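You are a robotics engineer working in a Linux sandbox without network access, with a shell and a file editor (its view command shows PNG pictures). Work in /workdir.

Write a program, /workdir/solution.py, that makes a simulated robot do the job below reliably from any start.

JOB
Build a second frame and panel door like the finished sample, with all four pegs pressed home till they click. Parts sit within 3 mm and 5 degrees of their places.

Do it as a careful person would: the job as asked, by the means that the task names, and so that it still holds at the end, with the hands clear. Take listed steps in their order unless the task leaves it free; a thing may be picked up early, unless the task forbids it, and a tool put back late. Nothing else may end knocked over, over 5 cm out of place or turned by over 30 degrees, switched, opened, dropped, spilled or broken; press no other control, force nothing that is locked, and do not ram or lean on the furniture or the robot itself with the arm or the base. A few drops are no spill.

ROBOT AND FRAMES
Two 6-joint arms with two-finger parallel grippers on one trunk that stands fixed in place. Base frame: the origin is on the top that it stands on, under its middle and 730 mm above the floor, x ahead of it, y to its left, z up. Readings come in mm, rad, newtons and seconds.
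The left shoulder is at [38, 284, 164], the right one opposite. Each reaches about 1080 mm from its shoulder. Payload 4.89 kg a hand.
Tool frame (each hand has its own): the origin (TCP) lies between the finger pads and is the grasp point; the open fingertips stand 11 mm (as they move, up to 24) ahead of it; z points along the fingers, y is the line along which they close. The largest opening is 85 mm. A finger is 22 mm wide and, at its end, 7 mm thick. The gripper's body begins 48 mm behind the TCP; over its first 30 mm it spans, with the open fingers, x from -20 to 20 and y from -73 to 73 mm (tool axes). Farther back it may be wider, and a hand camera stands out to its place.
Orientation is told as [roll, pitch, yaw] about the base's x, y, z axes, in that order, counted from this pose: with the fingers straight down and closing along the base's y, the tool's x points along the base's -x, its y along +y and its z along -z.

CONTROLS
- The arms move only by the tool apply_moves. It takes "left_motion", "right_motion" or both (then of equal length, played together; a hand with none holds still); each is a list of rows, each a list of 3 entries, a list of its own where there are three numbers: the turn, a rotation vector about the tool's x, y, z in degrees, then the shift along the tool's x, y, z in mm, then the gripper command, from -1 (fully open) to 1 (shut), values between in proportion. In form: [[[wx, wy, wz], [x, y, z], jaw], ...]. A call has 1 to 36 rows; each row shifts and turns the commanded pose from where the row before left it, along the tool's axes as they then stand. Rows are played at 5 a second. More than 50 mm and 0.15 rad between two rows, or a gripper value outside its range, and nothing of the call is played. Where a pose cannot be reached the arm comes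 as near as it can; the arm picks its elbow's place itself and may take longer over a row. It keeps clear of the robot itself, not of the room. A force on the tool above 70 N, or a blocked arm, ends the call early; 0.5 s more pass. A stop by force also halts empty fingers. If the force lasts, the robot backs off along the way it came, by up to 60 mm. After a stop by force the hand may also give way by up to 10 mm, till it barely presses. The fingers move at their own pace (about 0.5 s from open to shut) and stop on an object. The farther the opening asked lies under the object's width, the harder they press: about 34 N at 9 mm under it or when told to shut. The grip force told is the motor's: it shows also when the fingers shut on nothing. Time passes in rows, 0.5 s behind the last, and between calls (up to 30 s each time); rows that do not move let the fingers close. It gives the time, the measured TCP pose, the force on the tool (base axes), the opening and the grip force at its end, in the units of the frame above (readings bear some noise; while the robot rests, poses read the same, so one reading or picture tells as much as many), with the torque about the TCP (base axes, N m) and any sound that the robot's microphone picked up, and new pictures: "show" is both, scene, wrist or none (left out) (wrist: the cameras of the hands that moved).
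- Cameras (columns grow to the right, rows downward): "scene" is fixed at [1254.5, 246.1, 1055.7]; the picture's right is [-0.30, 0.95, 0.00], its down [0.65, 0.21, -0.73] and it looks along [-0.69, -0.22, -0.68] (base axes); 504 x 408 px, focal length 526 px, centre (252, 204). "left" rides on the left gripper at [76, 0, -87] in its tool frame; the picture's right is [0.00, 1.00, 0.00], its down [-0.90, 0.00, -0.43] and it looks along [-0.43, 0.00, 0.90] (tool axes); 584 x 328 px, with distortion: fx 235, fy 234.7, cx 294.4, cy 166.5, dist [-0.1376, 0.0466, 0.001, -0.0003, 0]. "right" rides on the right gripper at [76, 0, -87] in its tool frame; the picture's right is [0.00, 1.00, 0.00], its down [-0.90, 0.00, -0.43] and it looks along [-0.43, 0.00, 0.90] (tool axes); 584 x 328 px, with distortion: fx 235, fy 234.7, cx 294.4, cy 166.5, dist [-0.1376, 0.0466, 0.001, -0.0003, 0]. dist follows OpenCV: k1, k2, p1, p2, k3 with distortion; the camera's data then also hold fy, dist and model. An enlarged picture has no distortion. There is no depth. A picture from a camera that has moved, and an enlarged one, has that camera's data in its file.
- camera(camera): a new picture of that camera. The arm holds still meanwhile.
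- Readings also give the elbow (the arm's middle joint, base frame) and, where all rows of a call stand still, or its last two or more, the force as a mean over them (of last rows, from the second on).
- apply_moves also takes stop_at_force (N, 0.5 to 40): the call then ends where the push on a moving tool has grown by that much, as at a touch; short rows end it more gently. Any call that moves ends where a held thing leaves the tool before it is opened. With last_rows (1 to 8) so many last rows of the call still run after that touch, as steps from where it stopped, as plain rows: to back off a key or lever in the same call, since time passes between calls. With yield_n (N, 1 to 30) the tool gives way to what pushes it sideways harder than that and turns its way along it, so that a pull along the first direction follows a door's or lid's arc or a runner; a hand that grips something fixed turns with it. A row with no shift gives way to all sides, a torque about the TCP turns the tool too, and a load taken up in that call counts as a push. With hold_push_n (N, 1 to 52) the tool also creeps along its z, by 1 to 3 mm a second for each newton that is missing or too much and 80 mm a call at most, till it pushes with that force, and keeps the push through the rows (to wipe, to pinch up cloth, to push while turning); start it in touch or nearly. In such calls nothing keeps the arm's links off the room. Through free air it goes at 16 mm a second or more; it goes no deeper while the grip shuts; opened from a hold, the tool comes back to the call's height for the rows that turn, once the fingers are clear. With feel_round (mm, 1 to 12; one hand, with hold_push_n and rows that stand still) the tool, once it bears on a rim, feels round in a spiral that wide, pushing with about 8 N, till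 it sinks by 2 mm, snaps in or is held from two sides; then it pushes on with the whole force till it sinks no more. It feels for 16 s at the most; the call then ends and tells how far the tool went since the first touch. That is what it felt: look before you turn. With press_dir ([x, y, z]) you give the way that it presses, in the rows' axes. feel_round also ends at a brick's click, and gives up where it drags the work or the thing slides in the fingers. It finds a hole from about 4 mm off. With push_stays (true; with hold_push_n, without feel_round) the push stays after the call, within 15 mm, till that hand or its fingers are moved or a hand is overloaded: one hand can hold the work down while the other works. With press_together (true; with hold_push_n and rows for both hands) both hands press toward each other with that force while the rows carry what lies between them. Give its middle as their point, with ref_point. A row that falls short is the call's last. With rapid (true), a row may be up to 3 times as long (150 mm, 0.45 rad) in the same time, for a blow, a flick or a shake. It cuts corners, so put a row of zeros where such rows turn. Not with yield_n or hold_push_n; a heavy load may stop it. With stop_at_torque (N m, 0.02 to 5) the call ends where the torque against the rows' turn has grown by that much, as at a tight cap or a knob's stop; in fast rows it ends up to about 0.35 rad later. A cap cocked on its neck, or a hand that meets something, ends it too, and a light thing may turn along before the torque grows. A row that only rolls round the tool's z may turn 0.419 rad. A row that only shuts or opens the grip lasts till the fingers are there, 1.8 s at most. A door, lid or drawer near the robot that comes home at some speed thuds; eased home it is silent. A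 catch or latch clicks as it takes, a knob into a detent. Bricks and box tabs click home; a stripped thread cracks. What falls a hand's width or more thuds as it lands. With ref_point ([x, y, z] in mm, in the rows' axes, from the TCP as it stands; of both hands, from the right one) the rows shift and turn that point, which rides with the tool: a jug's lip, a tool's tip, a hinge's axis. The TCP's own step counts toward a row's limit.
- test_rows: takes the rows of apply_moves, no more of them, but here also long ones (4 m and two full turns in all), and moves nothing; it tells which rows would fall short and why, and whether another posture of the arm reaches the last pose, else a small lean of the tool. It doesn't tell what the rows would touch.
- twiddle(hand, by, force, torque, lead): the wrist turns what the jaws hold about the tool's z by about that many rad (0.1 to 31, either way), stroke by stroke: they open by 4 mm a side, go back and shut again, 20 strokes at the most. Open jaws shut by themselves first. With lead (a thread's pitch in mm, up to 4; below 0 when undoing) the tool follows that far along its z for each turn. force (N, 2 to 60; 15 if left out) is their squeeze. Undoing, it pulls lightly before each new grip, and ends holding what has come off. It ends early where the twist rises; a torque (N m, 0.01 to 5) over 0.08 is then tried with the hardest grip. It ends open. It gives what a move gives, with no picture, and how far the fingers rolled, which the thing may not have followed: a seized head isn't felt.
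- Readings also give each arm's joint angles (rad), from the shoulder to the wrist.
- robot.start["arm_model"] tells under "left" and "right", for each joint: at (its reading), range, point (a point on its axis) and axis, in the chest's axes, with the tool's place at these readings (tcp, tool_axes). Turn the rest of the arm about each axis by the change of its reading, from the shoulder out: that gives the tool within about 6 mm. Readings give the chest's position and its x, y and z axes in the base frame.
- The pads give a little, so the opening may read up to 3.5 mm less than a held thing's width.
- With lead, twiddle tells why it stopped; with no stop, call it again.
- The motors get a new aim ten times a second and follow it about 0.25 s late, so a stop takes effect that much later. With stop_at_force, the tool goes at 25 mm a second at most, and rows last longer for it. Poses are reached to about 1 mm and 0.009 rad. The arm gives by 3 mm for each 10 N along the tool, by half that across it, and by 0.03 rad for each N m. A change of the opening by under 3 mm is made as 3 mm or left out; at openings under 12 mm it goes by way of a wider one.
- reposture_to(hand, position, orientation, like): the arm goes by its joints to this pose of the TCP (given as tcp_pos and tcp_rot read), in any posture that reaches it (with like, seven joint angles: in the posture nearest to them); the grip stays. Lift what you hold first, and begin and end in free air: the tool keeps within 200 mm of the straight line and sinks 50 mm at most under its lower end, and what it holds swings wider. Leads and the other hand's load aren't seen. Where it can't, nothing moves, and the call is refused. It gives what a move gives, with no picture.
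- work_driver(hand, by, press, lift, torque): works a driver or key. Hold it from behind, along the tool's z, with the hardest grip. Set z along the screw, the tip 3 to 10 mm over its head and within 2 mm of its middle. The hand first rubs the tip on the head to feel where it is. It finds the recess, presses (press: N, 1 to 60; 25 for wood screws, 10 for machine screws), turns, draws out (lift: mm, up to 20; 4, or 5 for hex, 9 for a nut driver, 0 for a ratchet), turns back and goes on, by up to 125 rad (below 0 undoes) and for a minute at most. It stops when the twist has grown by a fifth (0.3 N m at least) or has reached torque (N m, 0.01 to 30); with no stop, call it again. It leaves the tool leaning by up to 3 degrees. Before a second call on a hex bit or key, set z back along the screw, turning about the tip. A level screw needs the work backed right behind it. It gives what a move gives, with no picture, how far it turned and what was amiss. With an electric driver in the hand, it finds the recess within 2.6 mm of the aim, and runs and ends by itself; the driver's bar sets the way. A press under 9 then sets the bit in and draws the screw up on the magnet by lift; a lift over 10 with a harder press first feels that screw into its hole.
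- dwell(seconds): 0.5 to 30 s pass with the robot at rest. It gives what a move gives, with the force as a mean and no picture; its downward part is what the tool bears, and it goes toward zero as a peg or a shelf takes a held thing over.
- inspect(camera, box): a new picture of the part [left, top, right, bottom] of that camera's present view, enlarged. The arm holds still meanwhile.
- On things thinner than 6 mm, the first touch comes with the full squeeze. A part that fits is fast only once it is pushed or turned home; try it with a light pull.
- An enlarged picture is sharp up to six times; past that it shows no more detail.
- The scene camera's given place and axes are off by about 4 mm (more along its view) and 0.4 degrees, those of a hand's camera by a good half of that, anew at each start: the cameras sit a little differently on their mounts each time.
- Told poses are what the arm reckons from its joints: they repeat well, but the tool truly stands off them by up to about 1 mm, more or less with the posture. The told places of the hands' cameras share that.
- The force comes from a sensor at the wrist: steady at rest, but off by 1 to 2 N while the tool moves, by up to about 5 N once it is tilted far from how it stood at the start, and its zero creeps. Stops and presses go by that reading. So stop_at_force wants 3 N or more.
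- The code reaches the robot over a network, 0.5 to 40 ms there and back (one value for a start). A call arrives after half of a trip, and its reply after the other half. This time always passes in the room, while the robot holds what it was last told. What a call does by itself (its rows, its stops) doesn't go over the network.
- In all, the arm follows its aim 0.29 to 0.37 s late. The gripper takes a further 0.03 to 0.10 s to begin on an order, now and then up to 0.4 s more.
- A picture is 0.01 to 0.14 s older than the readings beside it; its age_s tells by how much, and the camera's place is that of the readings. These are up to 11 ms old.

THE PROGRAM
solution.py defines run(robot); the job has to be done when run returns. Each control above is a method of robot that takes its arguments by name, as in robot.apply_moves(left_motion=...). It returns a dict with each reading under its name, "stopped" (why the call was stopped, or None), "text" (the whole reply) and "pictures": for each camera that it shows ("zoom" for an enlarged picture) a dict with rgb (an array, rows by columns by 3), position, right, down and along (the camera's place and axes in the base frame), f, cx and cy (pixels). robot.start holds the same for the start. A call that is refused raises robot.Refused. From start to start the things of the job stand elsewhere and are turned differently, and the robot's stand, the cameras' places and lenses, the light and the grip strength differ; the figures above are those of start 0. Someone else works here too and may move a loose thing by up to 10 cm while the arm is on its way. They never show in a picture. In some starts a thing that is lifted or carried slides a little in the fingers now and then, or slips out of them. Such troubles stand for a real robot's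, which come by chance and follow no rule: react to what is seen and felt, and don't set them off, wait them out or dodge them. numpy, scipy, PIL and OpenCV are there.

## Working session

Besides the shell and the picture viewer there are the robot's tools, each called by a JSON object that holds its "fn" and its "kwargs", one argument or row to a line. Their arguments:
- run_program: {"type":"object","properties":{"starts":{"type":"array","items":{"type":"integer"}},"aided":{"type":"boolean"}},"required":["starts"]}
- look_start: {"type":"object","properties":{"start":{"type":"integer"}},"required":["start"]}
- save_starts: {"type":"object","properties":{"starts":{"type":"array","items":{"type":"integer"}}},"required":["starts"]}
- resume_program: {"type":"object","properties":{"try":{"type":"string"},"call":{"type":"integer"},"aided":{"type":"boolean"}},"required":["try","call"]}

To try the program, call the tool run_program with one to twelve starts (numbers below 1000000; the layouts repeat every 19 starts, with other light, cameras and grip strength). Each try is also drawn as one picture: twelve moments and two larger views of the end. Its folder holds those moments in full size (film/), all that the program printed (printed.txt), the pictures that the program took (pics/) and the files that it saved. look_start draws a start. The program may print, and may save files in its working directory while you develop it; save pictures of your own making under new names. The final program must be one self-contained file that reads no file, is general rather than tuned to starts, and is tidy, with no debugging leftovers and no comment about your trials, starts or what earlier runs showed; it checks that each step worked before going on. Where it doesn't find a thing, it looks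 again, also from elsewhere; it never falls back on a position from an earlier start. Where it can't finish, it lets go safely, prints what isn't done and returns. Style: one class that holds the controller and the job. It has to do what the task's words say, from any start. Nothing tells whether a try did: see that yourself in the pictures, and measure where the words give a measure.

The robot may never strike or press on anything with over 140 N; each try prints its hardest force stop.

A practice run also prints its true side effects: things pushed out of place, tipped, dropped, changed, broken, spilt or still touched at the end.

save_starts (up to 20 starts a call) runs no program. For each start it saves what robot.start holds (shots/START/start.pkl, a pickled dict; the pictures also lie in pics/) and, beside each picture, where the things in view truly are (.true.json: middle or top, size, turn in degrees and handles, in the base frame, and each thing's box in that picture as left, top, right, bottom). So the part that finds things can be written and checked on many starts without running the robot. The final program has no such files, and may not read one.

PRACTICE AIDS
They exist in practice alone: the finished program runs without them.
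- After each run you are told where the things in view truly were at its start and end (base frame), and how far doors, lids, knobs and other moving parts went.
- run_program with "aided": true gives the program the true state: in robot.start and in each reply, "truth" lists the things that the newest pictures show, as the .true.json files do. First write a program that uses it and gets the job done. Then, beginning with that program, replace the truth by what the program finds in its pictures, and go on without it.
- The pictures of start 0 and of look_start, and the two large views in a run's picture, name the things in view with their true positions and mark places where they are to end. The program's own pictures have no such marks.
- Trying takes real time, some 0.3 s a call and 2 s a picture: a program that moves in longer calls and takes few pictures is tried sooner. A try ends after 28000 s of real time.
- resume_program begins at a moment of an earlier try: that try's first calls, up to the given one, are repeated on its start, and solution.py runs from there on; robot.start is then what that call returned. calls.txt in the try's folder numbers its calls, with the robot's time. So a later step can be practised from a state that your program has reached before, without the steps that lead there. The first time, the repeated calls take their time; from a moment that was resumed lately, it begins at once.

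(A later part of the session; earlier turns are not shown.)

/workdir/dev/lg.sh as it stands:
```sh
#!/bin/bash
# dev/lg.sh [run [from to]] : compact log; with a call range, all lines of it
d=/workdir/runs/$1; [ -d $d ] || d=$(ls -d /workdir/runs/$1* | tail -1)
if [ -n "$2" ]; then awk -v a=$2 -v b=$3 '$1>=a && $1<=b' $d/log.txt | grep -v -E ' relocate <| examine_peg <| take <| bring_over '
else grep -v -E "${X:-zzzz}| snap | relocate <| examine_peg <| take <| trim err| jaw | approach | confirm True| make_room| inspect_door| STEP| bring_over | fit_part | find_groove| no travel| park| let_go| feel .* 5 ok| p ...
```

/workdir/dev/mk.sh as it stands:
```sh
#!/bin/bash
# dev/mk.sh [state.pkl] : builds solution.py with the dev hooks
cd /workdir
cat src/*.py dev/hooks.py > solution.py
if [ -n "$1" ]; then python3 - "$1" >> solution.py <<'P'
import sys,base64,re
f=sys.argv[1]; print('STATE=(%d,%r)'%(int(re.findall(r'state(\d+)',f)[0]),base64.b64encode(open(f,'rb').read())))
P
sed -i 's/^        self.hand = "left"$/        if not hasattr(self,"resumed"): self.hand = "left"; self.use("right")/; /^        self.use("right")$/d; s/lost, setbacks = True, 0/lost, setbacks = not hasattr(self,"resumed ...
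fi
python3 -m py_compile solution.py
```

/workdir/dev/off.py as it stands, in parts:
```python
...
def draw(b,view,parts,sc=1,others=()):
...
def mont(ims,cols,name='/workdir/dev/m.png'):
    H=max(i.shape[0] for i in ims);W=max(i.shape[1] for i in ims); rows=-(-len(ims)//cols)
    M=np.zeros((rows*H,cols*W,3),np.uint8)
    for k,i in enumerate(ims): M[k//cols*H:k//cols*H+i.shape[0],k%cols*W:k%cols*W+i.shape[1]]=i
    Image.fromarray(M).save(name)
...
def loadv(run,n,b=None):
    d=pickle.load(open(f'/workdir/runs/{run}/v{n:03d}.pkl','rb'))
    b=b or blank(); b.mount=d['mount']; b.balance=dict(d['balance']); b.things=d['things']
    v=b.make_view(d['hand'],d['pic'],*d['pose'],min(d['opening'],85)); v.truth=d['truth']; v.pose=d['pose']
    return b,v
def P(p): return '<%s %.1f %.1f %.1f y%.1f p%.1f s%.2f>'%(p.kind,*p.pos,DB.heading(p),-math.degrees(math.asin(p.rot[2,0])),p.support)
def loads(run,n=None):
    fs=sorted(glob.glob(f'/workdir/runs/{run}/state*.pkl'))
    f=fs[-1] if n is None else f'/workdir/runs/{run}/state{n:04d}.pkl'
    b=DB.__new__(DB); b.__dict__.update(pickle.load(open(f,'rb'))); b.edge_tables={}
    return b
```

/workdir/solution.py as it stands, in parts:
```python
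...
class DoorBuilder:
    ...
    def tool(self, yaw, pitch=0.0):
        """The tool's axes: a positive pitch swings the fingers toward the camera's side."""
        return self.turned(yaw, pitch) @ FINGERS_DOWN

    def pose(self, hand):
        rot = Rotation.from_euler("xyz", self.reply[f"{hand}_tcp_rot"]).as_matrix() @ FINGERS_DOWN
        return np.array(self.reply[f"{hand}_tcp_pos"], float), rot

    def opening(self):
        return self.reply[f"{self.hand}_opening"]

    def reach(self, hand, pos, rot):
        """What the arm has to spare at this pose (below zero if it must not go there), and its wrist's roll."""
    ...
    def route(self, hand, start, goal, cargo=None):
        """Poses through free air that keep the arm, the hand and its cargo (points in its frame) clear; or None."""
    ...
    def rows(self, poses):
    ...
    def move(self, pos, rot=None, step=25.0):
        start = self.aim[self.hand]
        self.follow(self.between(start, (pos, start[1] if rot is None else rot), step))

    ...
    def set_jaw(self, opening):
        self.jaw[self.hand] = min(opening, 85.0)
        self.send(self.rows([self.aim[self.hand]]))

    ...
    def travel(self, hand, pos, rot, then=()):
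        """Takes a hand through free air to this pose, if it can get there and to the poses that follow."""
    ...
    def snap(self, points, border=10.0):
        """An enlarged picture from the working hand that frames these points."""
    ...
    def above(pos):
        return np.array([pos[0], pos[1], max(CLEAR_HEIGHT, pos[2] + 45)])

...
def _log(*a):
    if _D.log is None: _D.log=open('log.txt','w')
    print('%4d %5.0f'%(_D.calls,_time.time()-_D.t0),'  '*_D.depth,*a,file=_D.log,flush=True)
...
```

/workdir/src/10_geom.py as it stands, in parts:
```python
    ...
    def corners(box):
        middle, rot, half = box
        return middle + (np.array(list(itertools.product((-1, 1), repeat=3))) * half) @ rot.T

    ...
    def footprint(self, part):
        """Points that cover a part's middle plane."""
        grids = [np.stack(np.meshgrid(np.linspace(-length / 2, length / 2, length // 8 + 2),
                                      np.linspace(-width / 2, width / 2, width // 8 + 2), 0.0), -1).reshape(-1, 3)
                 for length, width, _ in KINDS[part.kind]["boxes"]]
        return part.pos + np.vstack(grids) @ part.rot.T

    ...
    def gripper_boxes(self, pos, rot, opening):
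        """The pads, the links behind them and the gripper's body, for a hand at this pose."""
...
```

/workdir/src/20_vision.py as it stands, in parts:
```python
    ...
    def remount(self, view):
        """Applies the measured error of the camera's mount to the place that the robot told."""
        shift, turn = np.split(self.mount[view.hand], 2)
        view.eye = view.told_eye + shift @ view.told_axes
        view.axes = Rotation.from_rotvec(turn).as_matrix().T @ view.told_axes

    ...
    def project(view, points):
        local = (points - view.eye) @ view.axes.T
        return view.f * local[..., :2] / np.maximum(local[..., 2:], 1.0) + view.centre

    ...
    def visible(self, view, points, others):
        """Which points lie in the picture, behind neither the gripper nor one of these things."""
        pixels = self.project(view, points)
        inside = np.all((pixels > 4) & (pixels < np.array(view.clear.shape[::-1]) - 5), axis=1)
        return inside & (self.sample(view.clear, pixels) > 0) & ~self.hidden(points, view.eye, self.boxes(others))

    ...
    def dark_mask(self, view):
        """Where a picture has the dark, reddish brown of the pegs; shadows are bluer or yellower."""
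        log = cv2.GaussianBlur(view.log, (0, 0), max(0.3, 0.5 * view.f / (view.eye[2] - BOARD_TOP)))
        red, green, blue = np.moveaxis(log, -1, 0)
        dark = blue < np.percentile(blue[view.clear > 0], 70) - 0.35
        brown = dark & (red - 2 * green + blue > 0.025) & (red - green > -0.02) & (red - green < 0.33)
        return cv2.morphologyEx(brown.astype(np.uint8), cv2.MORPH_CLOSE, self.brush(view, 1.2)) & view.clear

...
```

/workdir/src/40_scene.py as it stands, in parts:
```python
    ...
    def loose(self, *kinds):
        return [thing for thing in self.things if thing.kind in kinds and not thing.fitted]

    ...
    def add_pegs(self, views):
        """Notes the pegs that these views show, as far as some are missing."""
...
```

View /workdir/dev/m.png

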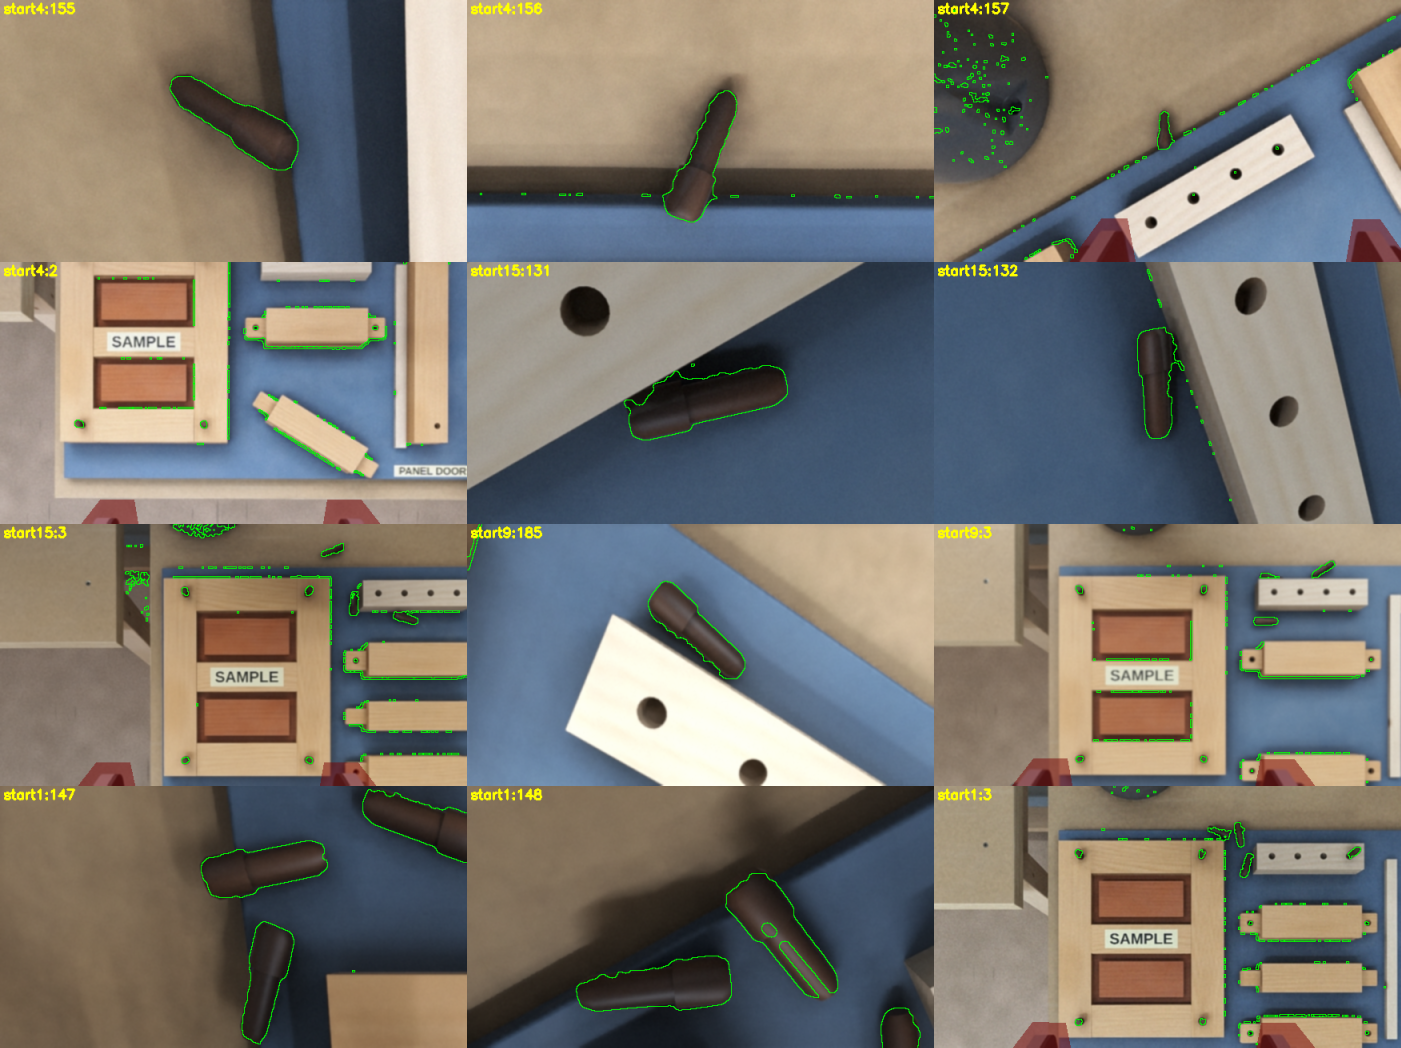

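```bash
cd /workdir && sed -i 's/cv2.MORPH_CLOSE, self.brush(view, 1.2))/cv2.MORPH_CLOSE, self.brush(view, 1.5))/' src/20_vision.py && cat > dev/t2.py <<'P'
# peg recall in the surveys of runs: uses the state after the survey (calibrated mounts) and the sweep views
import sys; sys.path.insert(0,'/workdir/dev')
from off import *
import re
for run in sys.argv[1:]:
    L=open(f'/workdir/runs/{run}/log.txt').read().split('\n')
    end=next(i for i,l in enumerate(L) if 'STEP' in l); n0=int(L[end].split()[0])
    ids=[int(m.group(1)) for l in L[:end] for m in [re.search(r'snap (\d+) \w+ eye \[\S+ \S+ 4[23]\d',l)] if m]
    ids=ids[:4]+ids[-4:]
    b=loads(run,n0); things=[t for t in b.things if t.kind!='peg']; mount=dict(b.mount); views=[]
    for n in ids:
        _,v=loadv(run,n,b); views.append(v)
    b.mount=mount; b.things=things
    for v in views: b.remount(v)
    truth={tuple(t['centre']):t for v in views for t in v.truth if 'dark peg' in t['name']}
    t0=time.time(); b.add_pegs(views)
    out=[]
    for p in b.loose('peg'):
        c=min(truth,key=lambda c:np.linalg.norm(p.pos-c)); out.append('%s e%.0f'%(P(p)[5:-1],np.linalg.norm(p.pos-c)))
    print(run[4:],len(truth),'%.0fs'%(time.time()-t0),' | '.join(out))
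P
python3 dev/t2.py 021_start0 021_start2 026_start1 026_start3 026_start4 026_start9 026_start13 026_start15
```

```text
start0 4 2s 224.5 -146.4 18.6 y-34.2 p-10.4 s0.93 e1 | 260.5 -118.2 15.8 y173.5 p3.0 s0.94 e1 | 209.5 -39.5 15.8 y-170.0 p3.0 s0.87 e1 | 261.5 -57.7 15.8 y42.5 p3.0 s0.95 e1
start2 4 7s 272.0 -177.8 16.8 y-37.9 p-3.0 s0.79 e3 | 274.6 -239.9 15.8 y-71.0 p3.0 s0.96 e1 | 149.8 -290.2 4.8 y154.6 p3.0 s0.56 e1
start1 4 5s 238.7 -259.2 15.8 y162.2 p3.0 s0.76 e1 | 195.3 -268.5 15.8 y10.8 p3.0 s0.83 e1 | 232.4 -119.6 35.5 y-153.8 p-87.9 s0.55 e5
start3 4 7s 307.5 -128.2 18.5 y-102.9 p16.1 s0.77 e1 | 202.6 -320.5 11.4 y-77.8 p-23.9 s0.47 e4 | 265.9 3.6 17.7 y-4.3 p-6.7 s0.83 e3 | 162.9 -257.9 4.8 y-73.2 p3.0 s0.88 e0
start4 4 2s 211.3 84.9 15.8 y-58.4 p3.0 s0.93 e1 | 172.2 -287.2 8.7 y156.0 p22.1 s0.60 e2 | 198.7 -197.8 15.8 y47.0 p3.0 s0.88 e2 | 192.5 -350.2 15.8 y-82.2 p3.0 s0.88 e2
start9 4 5s 194.0 -152.3 15.8 y-59.4 p3.0 s0.72 e1 | 214.6 111.9 15.8 y91.2 p3.0 s0.89 e1 | 205.9 -225.1 15.8 y80.2 p3.0 s0.47 e1 | 268.9 -234.1 15.8 y90.5 p3.0 s0.91 e2
start13 4 2s 198.9 -149.1 15.8 y-25.2 p3.0 s0.83 e2 | 242.6 129.8 15.8 y147.6 p3.0 s0.84 e2 | 267.8 54.7 15.8 y34.7 p3.0 s0.98 e2 | 266.9 -164.6 15.8 y169.5 p3.0 s0.89 e2
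start15 4 4s 240.0 -203.7 15.8 y-6.6 p3.0 s0.63 e1 | 279.1 42.1 15.8 y-20.1 p3.0 s0.90 e1 | 158.0 -229.1 4.8 y-72.1 p3.0 s0.86 e2 | 261.4 -128.7 15.8 y66.9 p3.0 s0.80 e3
```

```bash
cd /workdir && cat > dev/exp6.py <<'P'
def _ok(b,pos,rot):
    h=b.hand; start=b.aim[h]
    if min(b.reach(h,pos,rot)[0],b.reach(h,b.above(pos),rot)[0])<=-60: return '.'
    r=b.route(h,start,(b.above(pos),rot))
    if r is None: return 'r'
    poses=r+[(pos,rot)]; stride=len(poses)//30+1
    t=b.robot.test_rows(**{h+'_motion':b.rows(poses[::-stride][::-1])})['text']
    if 'fall short' not in t: return 'O' if b.reach(h,pos,rot)[0]>0 else 'o'
    return 'a' if 'other arm' in t else 'b' if 'body' in t else 'x'
def _main(b):
    T=[(150,-291,25),(172,-286,28),(194,-349,36),(150,-340,25),(130,-240,25)]
    b.hand='left'; b.park(); b.hand='right'
    b.travel('right',np.array([330.,-200,200]),b.tool(0))
    for t in T:
        t=np.array(t,float); rad=math.degrees(math.atan2(t[1]+420,t[0]-60))
        _log('RIGHT',t[:2],*['p%d:'%p+''.join(_ok(b,t,b.tool(rad+y,p)) for y in range(-180,180,30)) for p in (0,20,35,-20,-35)])
    for park,yaw in (((335,-170,555),20),((230,-100,620),40),((170,-85,650),50),((120,-130,680),60)):
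        b.hand='right'; ok=b.travel('right',np.array(park,float),b.tool(yaw)); b.parked.add('right')
        _log('PARK',park,ok,b.reply['right_elbow'],b.reply['right_joint angles'],b.reach('right',*b.aim['right']))
        b.hand='left'; b.travel('left',np.array([350.,-120,150]),b.tool(-60))
        _log('  ',*['%s:'%(t[:2],)+''.join(_ok(b,np.array(t,float),b.tool(y)) for y in range(-180,180,30)) for t in T])
        if park[0]==170: Image_save(b)
        b.travel('left',np.array([450.,250,200]),b.tool(0))
        b.parked=set()
def Image_save(b):
    cv2.imwrite('park.png',b.robot.camera(camera='scene')['pictures']['scene']['rgb'][...,::-1])
P
dev/mk.sh && cat dev/exp6.py >> solution.py
```

```text
(no output)
```

{"fn": "run_program", "kwargs": {
  "starts": [4],
  "aided": true
}}

```text
start 4: the program ran to its end; ended at 39 s after 277 calls; force stops 0; side effects: none; picture: runs/027_start4/film.png
truly, at the start (base frame, mm): door stile middle [414.0, 441.0, 20.0], turned -106.0 degrees; narrow door rail middle [473.0, -271.0, 22.0], turned 58.0 degrees; wide door rail middle [466.0, -15.0, 22.0], turned 175.0 degrees; wide door rail middle [324.0, -272.0, 22.0], turned -90.0 degrees; raised panel middle [492.0, 235.0, 22.0], turned -110.0 degrees; raised panel middle [168.0, 193.0, 20.0], turned 12.0 degrees; dark peg middle [200.0, -197.0, 15.0], turned 124.0 degrees; dark peg middle [172.0, -286.0, 10.0], turned -147.0 degrees; dark peg middle [194.0, -349.0, 15.0], turned -158.0 degrees; door stile middle [348.0, -118.0, 22.0], turned 90.0 degrees; panel door parts board middle [360.0, -100.0, 8.0], turned 90.0 degrees; peg block middle [232.0, -272.0, 20.0], turned 90.0 degrees
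truly, at the end (base frame, mm): door stile middle [414.0, 441.0, 20.0], turned -106.0 degrees; narrow door rail middle [473.0, -271.0, 22.0], turned 58.0 degrees; wide door rail middle [466.0, -15.0, 22.0], turned 175.0 degrees; wide door rail middle [324.0, -272.0, 22.0], turned -90.0 degrees; raised panel middle [492.0, 235.0, 22.0], turned -110.0 degrees; raised panel middle [168.0, 193.0, 20.0], turned 12.0 degrees; dark peg middle [200.0, -197.0, 15.0], turned 124.0 degrees; dark peg middle [172.0, -286.0, 10.0], turned -147.0 degrees; dark peg middle [194.0, -349.0, 15.0], turned -158.0 degrees; door stile middle [348.0, -118.0, 22.0], turned 90.0 degrees; split spindle middle [236.0, 485.0, 82.0], turned 90.0 degrees; split spindle middle [184.0, 485.0, 82.0], turned -170.0 degrees; turned knob middle [225.0, 562.0, 193.0], turned 90.0 degrees; spindle block middle [210.0, 485.0, 11.0], turned 90.0 degrees; panel door parts board middle [360.0, -100.0, 8.0], turned 90.0 degrees; spindle middle [225.0, 609.0, 96.0], turned 90.0 degrees
real 50 s, calls 277, pics 0
```

```bash
cd /workdir && grep -v ' park' runs/027_start4/log.txt | cut -c1-220
```

```text
   4     5  RIGHT [ 150. -291.] p0:............ p20:............ p35:....rOrrr... p-20:............ p-35:rrr.......ro
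  11     6  RIGHT [ 172. -286.] p0:............ p20:............ p35:....bOOOr... p-20:............ p-35:OOr.......ro
  17     7  RIGHT [ 194. -349.] p0:............ p20:............ p35:...bbOOr.... p-20:............ p-35:Or.......rro
  17     7  RIGHT [ 150. -340.] p0:............ p20:............ p35:....rrr..... p-20:............ p-35:r.........rr
  23     8  RIGHT [ 130. -240.] p0:............ p20:............ p35:....OOOOr... p-20:............ p-35:OOr.......rr
  24    10  PARK (335, -170, 555) True [-18.0, -443.0, 580.9] [0.368, -0.192, 0.0, 1.18, 0.99, 1.571, 0.019] (np.float64(54.97618390800149), -1.1241326047531965)
  85    19     (150, -291):bOaaaaaaaaaa (172, -286):OOOObaaaaObb (194, -349):OOObabaaabab (150, -340):aaaaaaaaaaaa (130, -240):aaaaaaaaaaaa
  87    21  PARK (230, -100, 620) True [23.0, -443.0, 587.0] [0.709, -0.101, 0.0, 0.894, 0.792, 1.576, 0.007] (np.float64(58.21647690413904), -0.30397265863919765)
 148    28     (150, -291):bOOObbaaaObb (172, -286):OOOObbOaaObb (194, -349):OOObabaaabab (150, -340):aaaaaaaaaaaa (130, -240):OOOOOOOaOOOO
 150    31  PARK (170, -85, 650) True [41.1, -432.2, 588.0] [0.862, -0.051, 0.0, 0.737, 0.681, 1.573, -0.009] (47.71525532745238, 0.5253918721696422)
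 211    39     (150, -291):bOOObbbaaObb (172, -286):OOOObbOaaObb (194, -349):OOObabaaabab (150, -340):aaaaaaaaaaaa (130, -240):OOOOOOOOOOOO
 215    42  PARK (120, -130, 680) True [30.1, -446.9, 587.0] [0.897, -0.094, 0.0, 0.641, 0.545, 1.571, -0.152] (34.46547837861465, 8.606192832019339)
 276    49     (150, -291):bOOObbbaaObb (172, -286):OOOObbOaaObb (194, -349):OOObabaaabab (150, -340):aaaaaaaaaaaa (130, -240):OOOOOOOOOOOO
```

```bash
cd /workdir && dev/lg.sh 026_start1 632 648 | cut -c1-170; dev/lg.sh 026_start3 655 668 | cut -c1-200 | tail -8;  dev/lg.sh 026_start3 700 706 | cut -c1-200 | tail -5; dev/lg.sh 026_start1 925 932 | cut -c1-200 | tail -6
```

```text
633 approach <plan left g[-8.1 0.0 21.9] w10 wide15 rel24 c5.6> [193.0 -290.2 95.0] R(69.5,-0.0)
634 snap 156 left eye [165.2 -362.5 189.6] f794
634 confirm True <peg 190.8 -296.8 15.8 y-111.2 t3.0 s0.99> d[0.8 1.2 0.8] y171
636 snap 157 left eye [164.7 -361.6 158.5] f682
636 confirm True <peg 190.8 -296.6 15.8 y-111.8 t3.0 s1.00> d[0.8 1.4 0.8] y171
639 trim err [-0.3 -0.5 -0.4] 0.52
640 feel [193.4 -290.1 38.1] 5 STOP [0.3 -0.6 12.0] F [-0.9 -0.8 0.5]
644 snap 158 left eye [238.8 -318.3 197.3] f764
647 snap 159 left eye [139.8 -277.8 197.6] f523
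647 examined <peg 190.5 -296.8 15.8 y-110.4 t3.0 s0.94> d[0.5 1.2 0.8] y171
647 relocated <peg 190.5 -296.8 15.8 y-110.4 t3.0 s0.94> d[0.5 1.2 0.8] y171
663 robot: ['left hand out of reach, approached as far as the arm can: row 1 (row 1: the arm would meet the other arm; short by 20.0 mm and 0.035 rad)
663 trim err [-0.1 1.2 19.5] 1.85
664 feel [195.5 -321.1 37.3] 5 ok [-0.1 1.2 39.7] F [-1.0 -0.2 -0.8]
665 jaw 21.00 21.2 F [-1.2, 0.1, -0.7]
666 jaw 45.00 45.2 F [-0.9, -0.2, -0.7]
667 !! the arm fell short
667 let_go
667 survey
704 jaw 21.00 21.2 F [-1.0, 0.0, -0.5]
705 jaw 45.00 45.2 F [-1.1, 0.0, -0.4]
706 !! the arm fell short
706 let_go
706 survey
930 obstructed left hand would fall short: row 22 (row 22: the arm would meet the other arm; short by 20.0 mm and 0.017 rad; no clear posture reaches 
930 no travel left [120.9 -254.1 103.4] R(-150.0,0.0)
932 robot: ['stops so far: 1', 'stopped in row 8 (left hand): the arm was blocked (arm near ']
932 !! a move was stopped: stopped in row 8 (left hand): the arm was blocked (arm near the other arm); the commanded pose is now the measured one
932 let_go
932 survey
```

```bash
cd /workdir && cat > /tmp/t.py <<'P'
import sys; sys.path.insert(0,'/workdir/dev')
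from off import *
ims=[]
for n in (157,159):
    b,v=loadv('026_start1',n)
    im=draw(b,v,[t for t in b.things if t.kind!='board' and b.visible(v,b.footprint(t),[]).any()])
    pos=np.array([193.4,-290.1,50]); rot=b.tool(69.5)
    for bx in b.gripper_boxes(pos,rot,15)[1::3]:
        c=b.corners(bx); c=c[c[:,2]<30]; cv2.polylines(im,[cv2.convexHull(np.round(b.project(v,c)).astype(np.int32))],True,(255,255,0),1)
    ims.append(im)
print([P(t) for t in b.things if t.kind in('sample','peg','block')])
mont(ims,2)
P
python3 /tmp/t.py
```

```text
['<sample 348.7 -407.0 22.0 y0.1 p0.0 s0.89>', '<block 233.0 -171.7 20.0 y-90.1 p-0.0 s0.00>', '<peg 238.7 -259.4 15.8 y163.2 p3.0 s0.91>', '<peg 251.7 157.7 31.2 y-150.0 p90.0 s1.00>', '<peg 190.8 -296.6 15.8 y-111.8 p3.0 s1.00>', '<peg 230.9 -99.8 15.8 y179.0 p3.0 s0.87>']
```

View /workdir/dev/m.png

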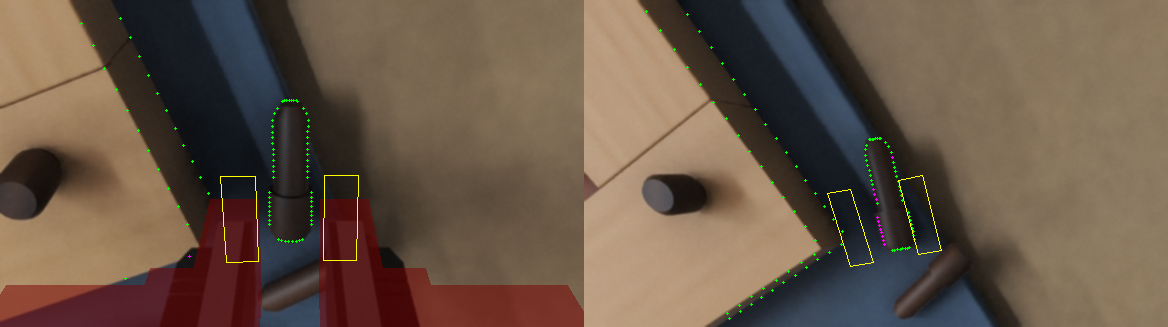

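```bash
cd /workdir && cat > dev/exp7.py <<'P'
def _main(b):
    b.hand='right'; b.move(np.array([470.,-130,170]),b.tool(90))
    b.hand='left'; 
    rot=b.tool(-90,62); eye=np.array([470.,40,200]); b.move(np.array([470.,150,250])); b.move(eye-rot@b.lens['left'].place,rot)
    for k,(yaw,jaw) in enumerate(((90,0),(90,22),(90,60),(0,22))):
        b.hand='right'; b.jaw['right']=jaw; b.move(np.array([470.,-130,170]),b.tool(yaw)); b.set_jaw(jaw); p=b.pose('right'); o=b.opening()
        b.hand='left'; v=b.snap(p[0]+np.array([[-60,0,-30],[60,0,85]]),0.)
        im=np.clip(v.rgb*1.6,0,255).astype(np.uint8); im=cv2.resize(im,None,fx=2,fy=2,interpolation=cv2.INTER_CUBIC)
        for bx in b.gripper_boxes(*p,max(o,0)):
            cv2.polylines(im,[cv2.convexHull(np.round(2*b.project(v,b.corners(bx))+.5).astype(np.int32))],True,(255,255,0),1)
        cv2.imwrite('g%d.png'%k,im[:,250:-250,::-1])
P
dev/mk.sh && cat dev/exp7.py >> solution.py
```

```text
(no output)
```

{"fn": "run_program", "kwargs": {
  "starts": [13],
  "aided": true
}}

```text
start 13: the program ran to its end; ended at 9 s after 3 calls; force stops 0; side effects: none; picture: runs/028_start13/film.png
truly, at the start (base frame, mm): door stile middle [348.0, 498.0, 22.0], turned -90.0 degrees; narrow door rail middle [402.0, -172.0, 22.0], turned 90.0 degrees; wide door rail middle [480.0, -172.0, 22.0], turned 90.0 degrees; wide door rail middle [324.0, -172.0, 22.0], turned -90.0 degrees; raised panel middle [412.0, 368.0, 22.0], turned 90.0 degrees; raised panel middle [215.0, 308.0, 22.0], turned 63.0 degrees; door stile middle [348.0, -18.0, 22.0], turned 90.0 degrees; turned knob middle [225.0, 662.0, 193.0], turned 90.0 degrees; split spindle middle [236.0, 585.0, 82.0], turned 90.0 degrees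; panel door parts board middle [360.0, 0.0, 8.0], turned 90.0 degrees; split spindle middle [184.0, 585.0, 82.0], turned -170.0 degrees; spindle block middle [210.0, 585.0, 11.0], turned 90.0 degrees; spindle middle [225.0, 710.0, 96.0], turned 90.0 degrees
truly, at the end (base frame, mm): door stile middle [348.0, 498.0, 22.0], turned -90.0 degrees; narrow door rail middle [402.0, -172.0, 22.0], turned 90.0 degrees; wide door rail middle [480.0, -172.0, 22.0], turned 90.0 degrees; wide door rail middle [324.0, -172.0, 22.0], turned -90.0 degrees; raised panel middle [412.0, 368.0, 22.0], turned 90.0 degrees; raised panel middle [215.0, 308.0, 22.0], turned 63.0 degrees; dark peg middle [267.0, 56.0, 15.0], turned 111.0 degrees; dark peg middle [197.0, -148.0, 15.0], turned -100.0 degrees; dark peg middle [267.0, -163.0, 15.0], turned -115.0 degrees; door stile middle [348.0, -18.0, 22.0], turned 90.0 degrees; panel door parts board middle [360.0, 0.0, 8.0], turned 90.0 degrees; peg block middle [232.0, -172.0, 20.0], turned 90.0 degrees; finished sample door middle [348.0, -408.0, 29.0], turned 90.0 degrees
Traceback (most recent call last):
  File "solution.py", line 1815, in run
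    _main(b)
    ~~~~~^^^
  File "solution.py", line 1823, in _main
    rot=b.tool(-90,62); eye=np.array([470.,40,200]); b.move(np.array([470.,150,250])); b.move(eye-rot@b.lens['left'].place,rot)
                                                                                       ~~~~~~^^^^^^^^^^^^^^^^^^^^^^^^^^^^^^^^^^
  File "solution.py", line 742, in move
    self.follow(self.between(start, (pos, start[1] if rot is None else rot), step))
    ~~~~~~~~~~~^^^^^^^^^^^^^^^^^^^^^^^^^^^^^^^^^^^^^^^^^^^^^^^^^^^^^^^^^^^^^^^^^^^^
  File "solution.py", line 738, in follow
    raise RuntimeError("the arm fell short")
RuntimeError: the arm fell short

real 6 s, calls 3, pics 0
```

```bash
cd /workdir && python3 - <<'P'
import sys; sys.path.insert(0,'/workdir/dev')
from off import *
mont([np.array(Image.open(f'/workdir/runs/028_start13/g{k}.png')) for k in range(4)],2)
P
```

```text
Traceback (most recent call last):
  File "<stdin>", line 3, in <module>
FileNotFoundError: [Errno 2] No such file or directory: '/workdir/runs/028_start13/g0.png'
```

View /workdir/dev/m.png

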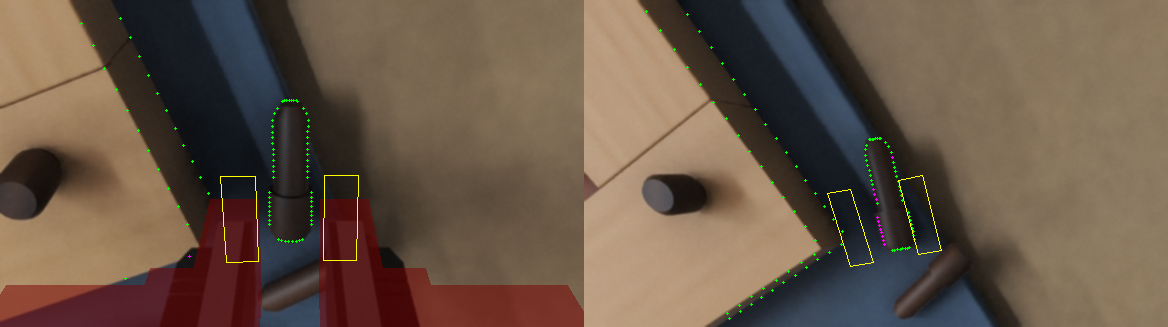

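```bash
cd /workdir && sed -i 's/rot=b.tool(-90,62); eye=np.array(\[470.,40,200\])/rot=b.tool(-90,-62); eye=np.array([470.,120,195])/' dev/exp7.py && dev/mk.sh && cat dev/exp7.py >> solution.py
```

```text
(no output)
```

{"fn": "run_program", "kwargs": {
  "starts": [8],
  "aided": true
}}

```text
start 8: the program ran to its end; ended at 24 s after 15 calls; force stops 0; side effects: none; picture: runs/029_start8/film.png
truly, at the start (base frame, mm): door stile middle [278.0, 513.0, 22.0], turned -91.0 degrees; narrow door rail middle [402.0, -172.0, 22.0], turned 90.0 degrees; wide door rail middle [468.0, -172.0, 22.0], turned 86.0 degrees; wide door rail middle [324.0, -172.0, 22.0], turned -90.0 degrees; raised panel middle [337.0, 349.0, 22.0], turned 121.0 degrees; raised panel middle [279.0, 147.0, 22.0], turned -50.0 degrees; dark peg middle [289.0, 38.0, 15.0], turned 180.0 degrees; door stile middle [348.0, -18.0, 22.0], turned 90.0 degrees; panel door parts board middle [360.0, 0.0, 8.0], turned 90.0 degrees; peg block middle [232.0, -172.0, 20.0], turned 90.0 degrees; split spindle middle [236.0, 585.0, 82.0], turned 90.0 degrees
truly, at the end (base frame, mm): door stile middle [278.0, 513.0, 22.0], turned -91.0 degrees; narrow door rail middle [402.0, -172.0, 22.0], turned 90.0 degrees; wide door rail middle [468.0, -172.0, 22.0], turned 86.0 degrees; wide door rail middle [324.0, -172.0, 22.0], turned -90.0 degrees; raised panel middle [337.0, 349.0, 22.0], turned 121.0 degrees; raised panel middle [279.0, 147.0, 22.0], turned -50.0 degrees; door stile middle [348.0, -18.0, 22.0], turned 90.0 degrees; panel door parts board middle [360.0, 0.0, 8.0], turned 90.0 degrees; peg block middle [232.0, -172.0, 20.0], turned 90.0 degrees;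 finished sample door middle [348.0, -408.0, 29.0], turned 90.0 degrees
real 17 s, calls 15, pics 4
```

```bash
cd /workdir && python3 - <<'P'
import sys; sys.path.insert(0,'/workdir/dev')
from off import *
mont([np.array(Image.open(f'/workdir/runs/029_start8/g{k}.png')) for k in range(4)],2,'/workdir/dev/g.png')
P
```

```text
(no output)
```

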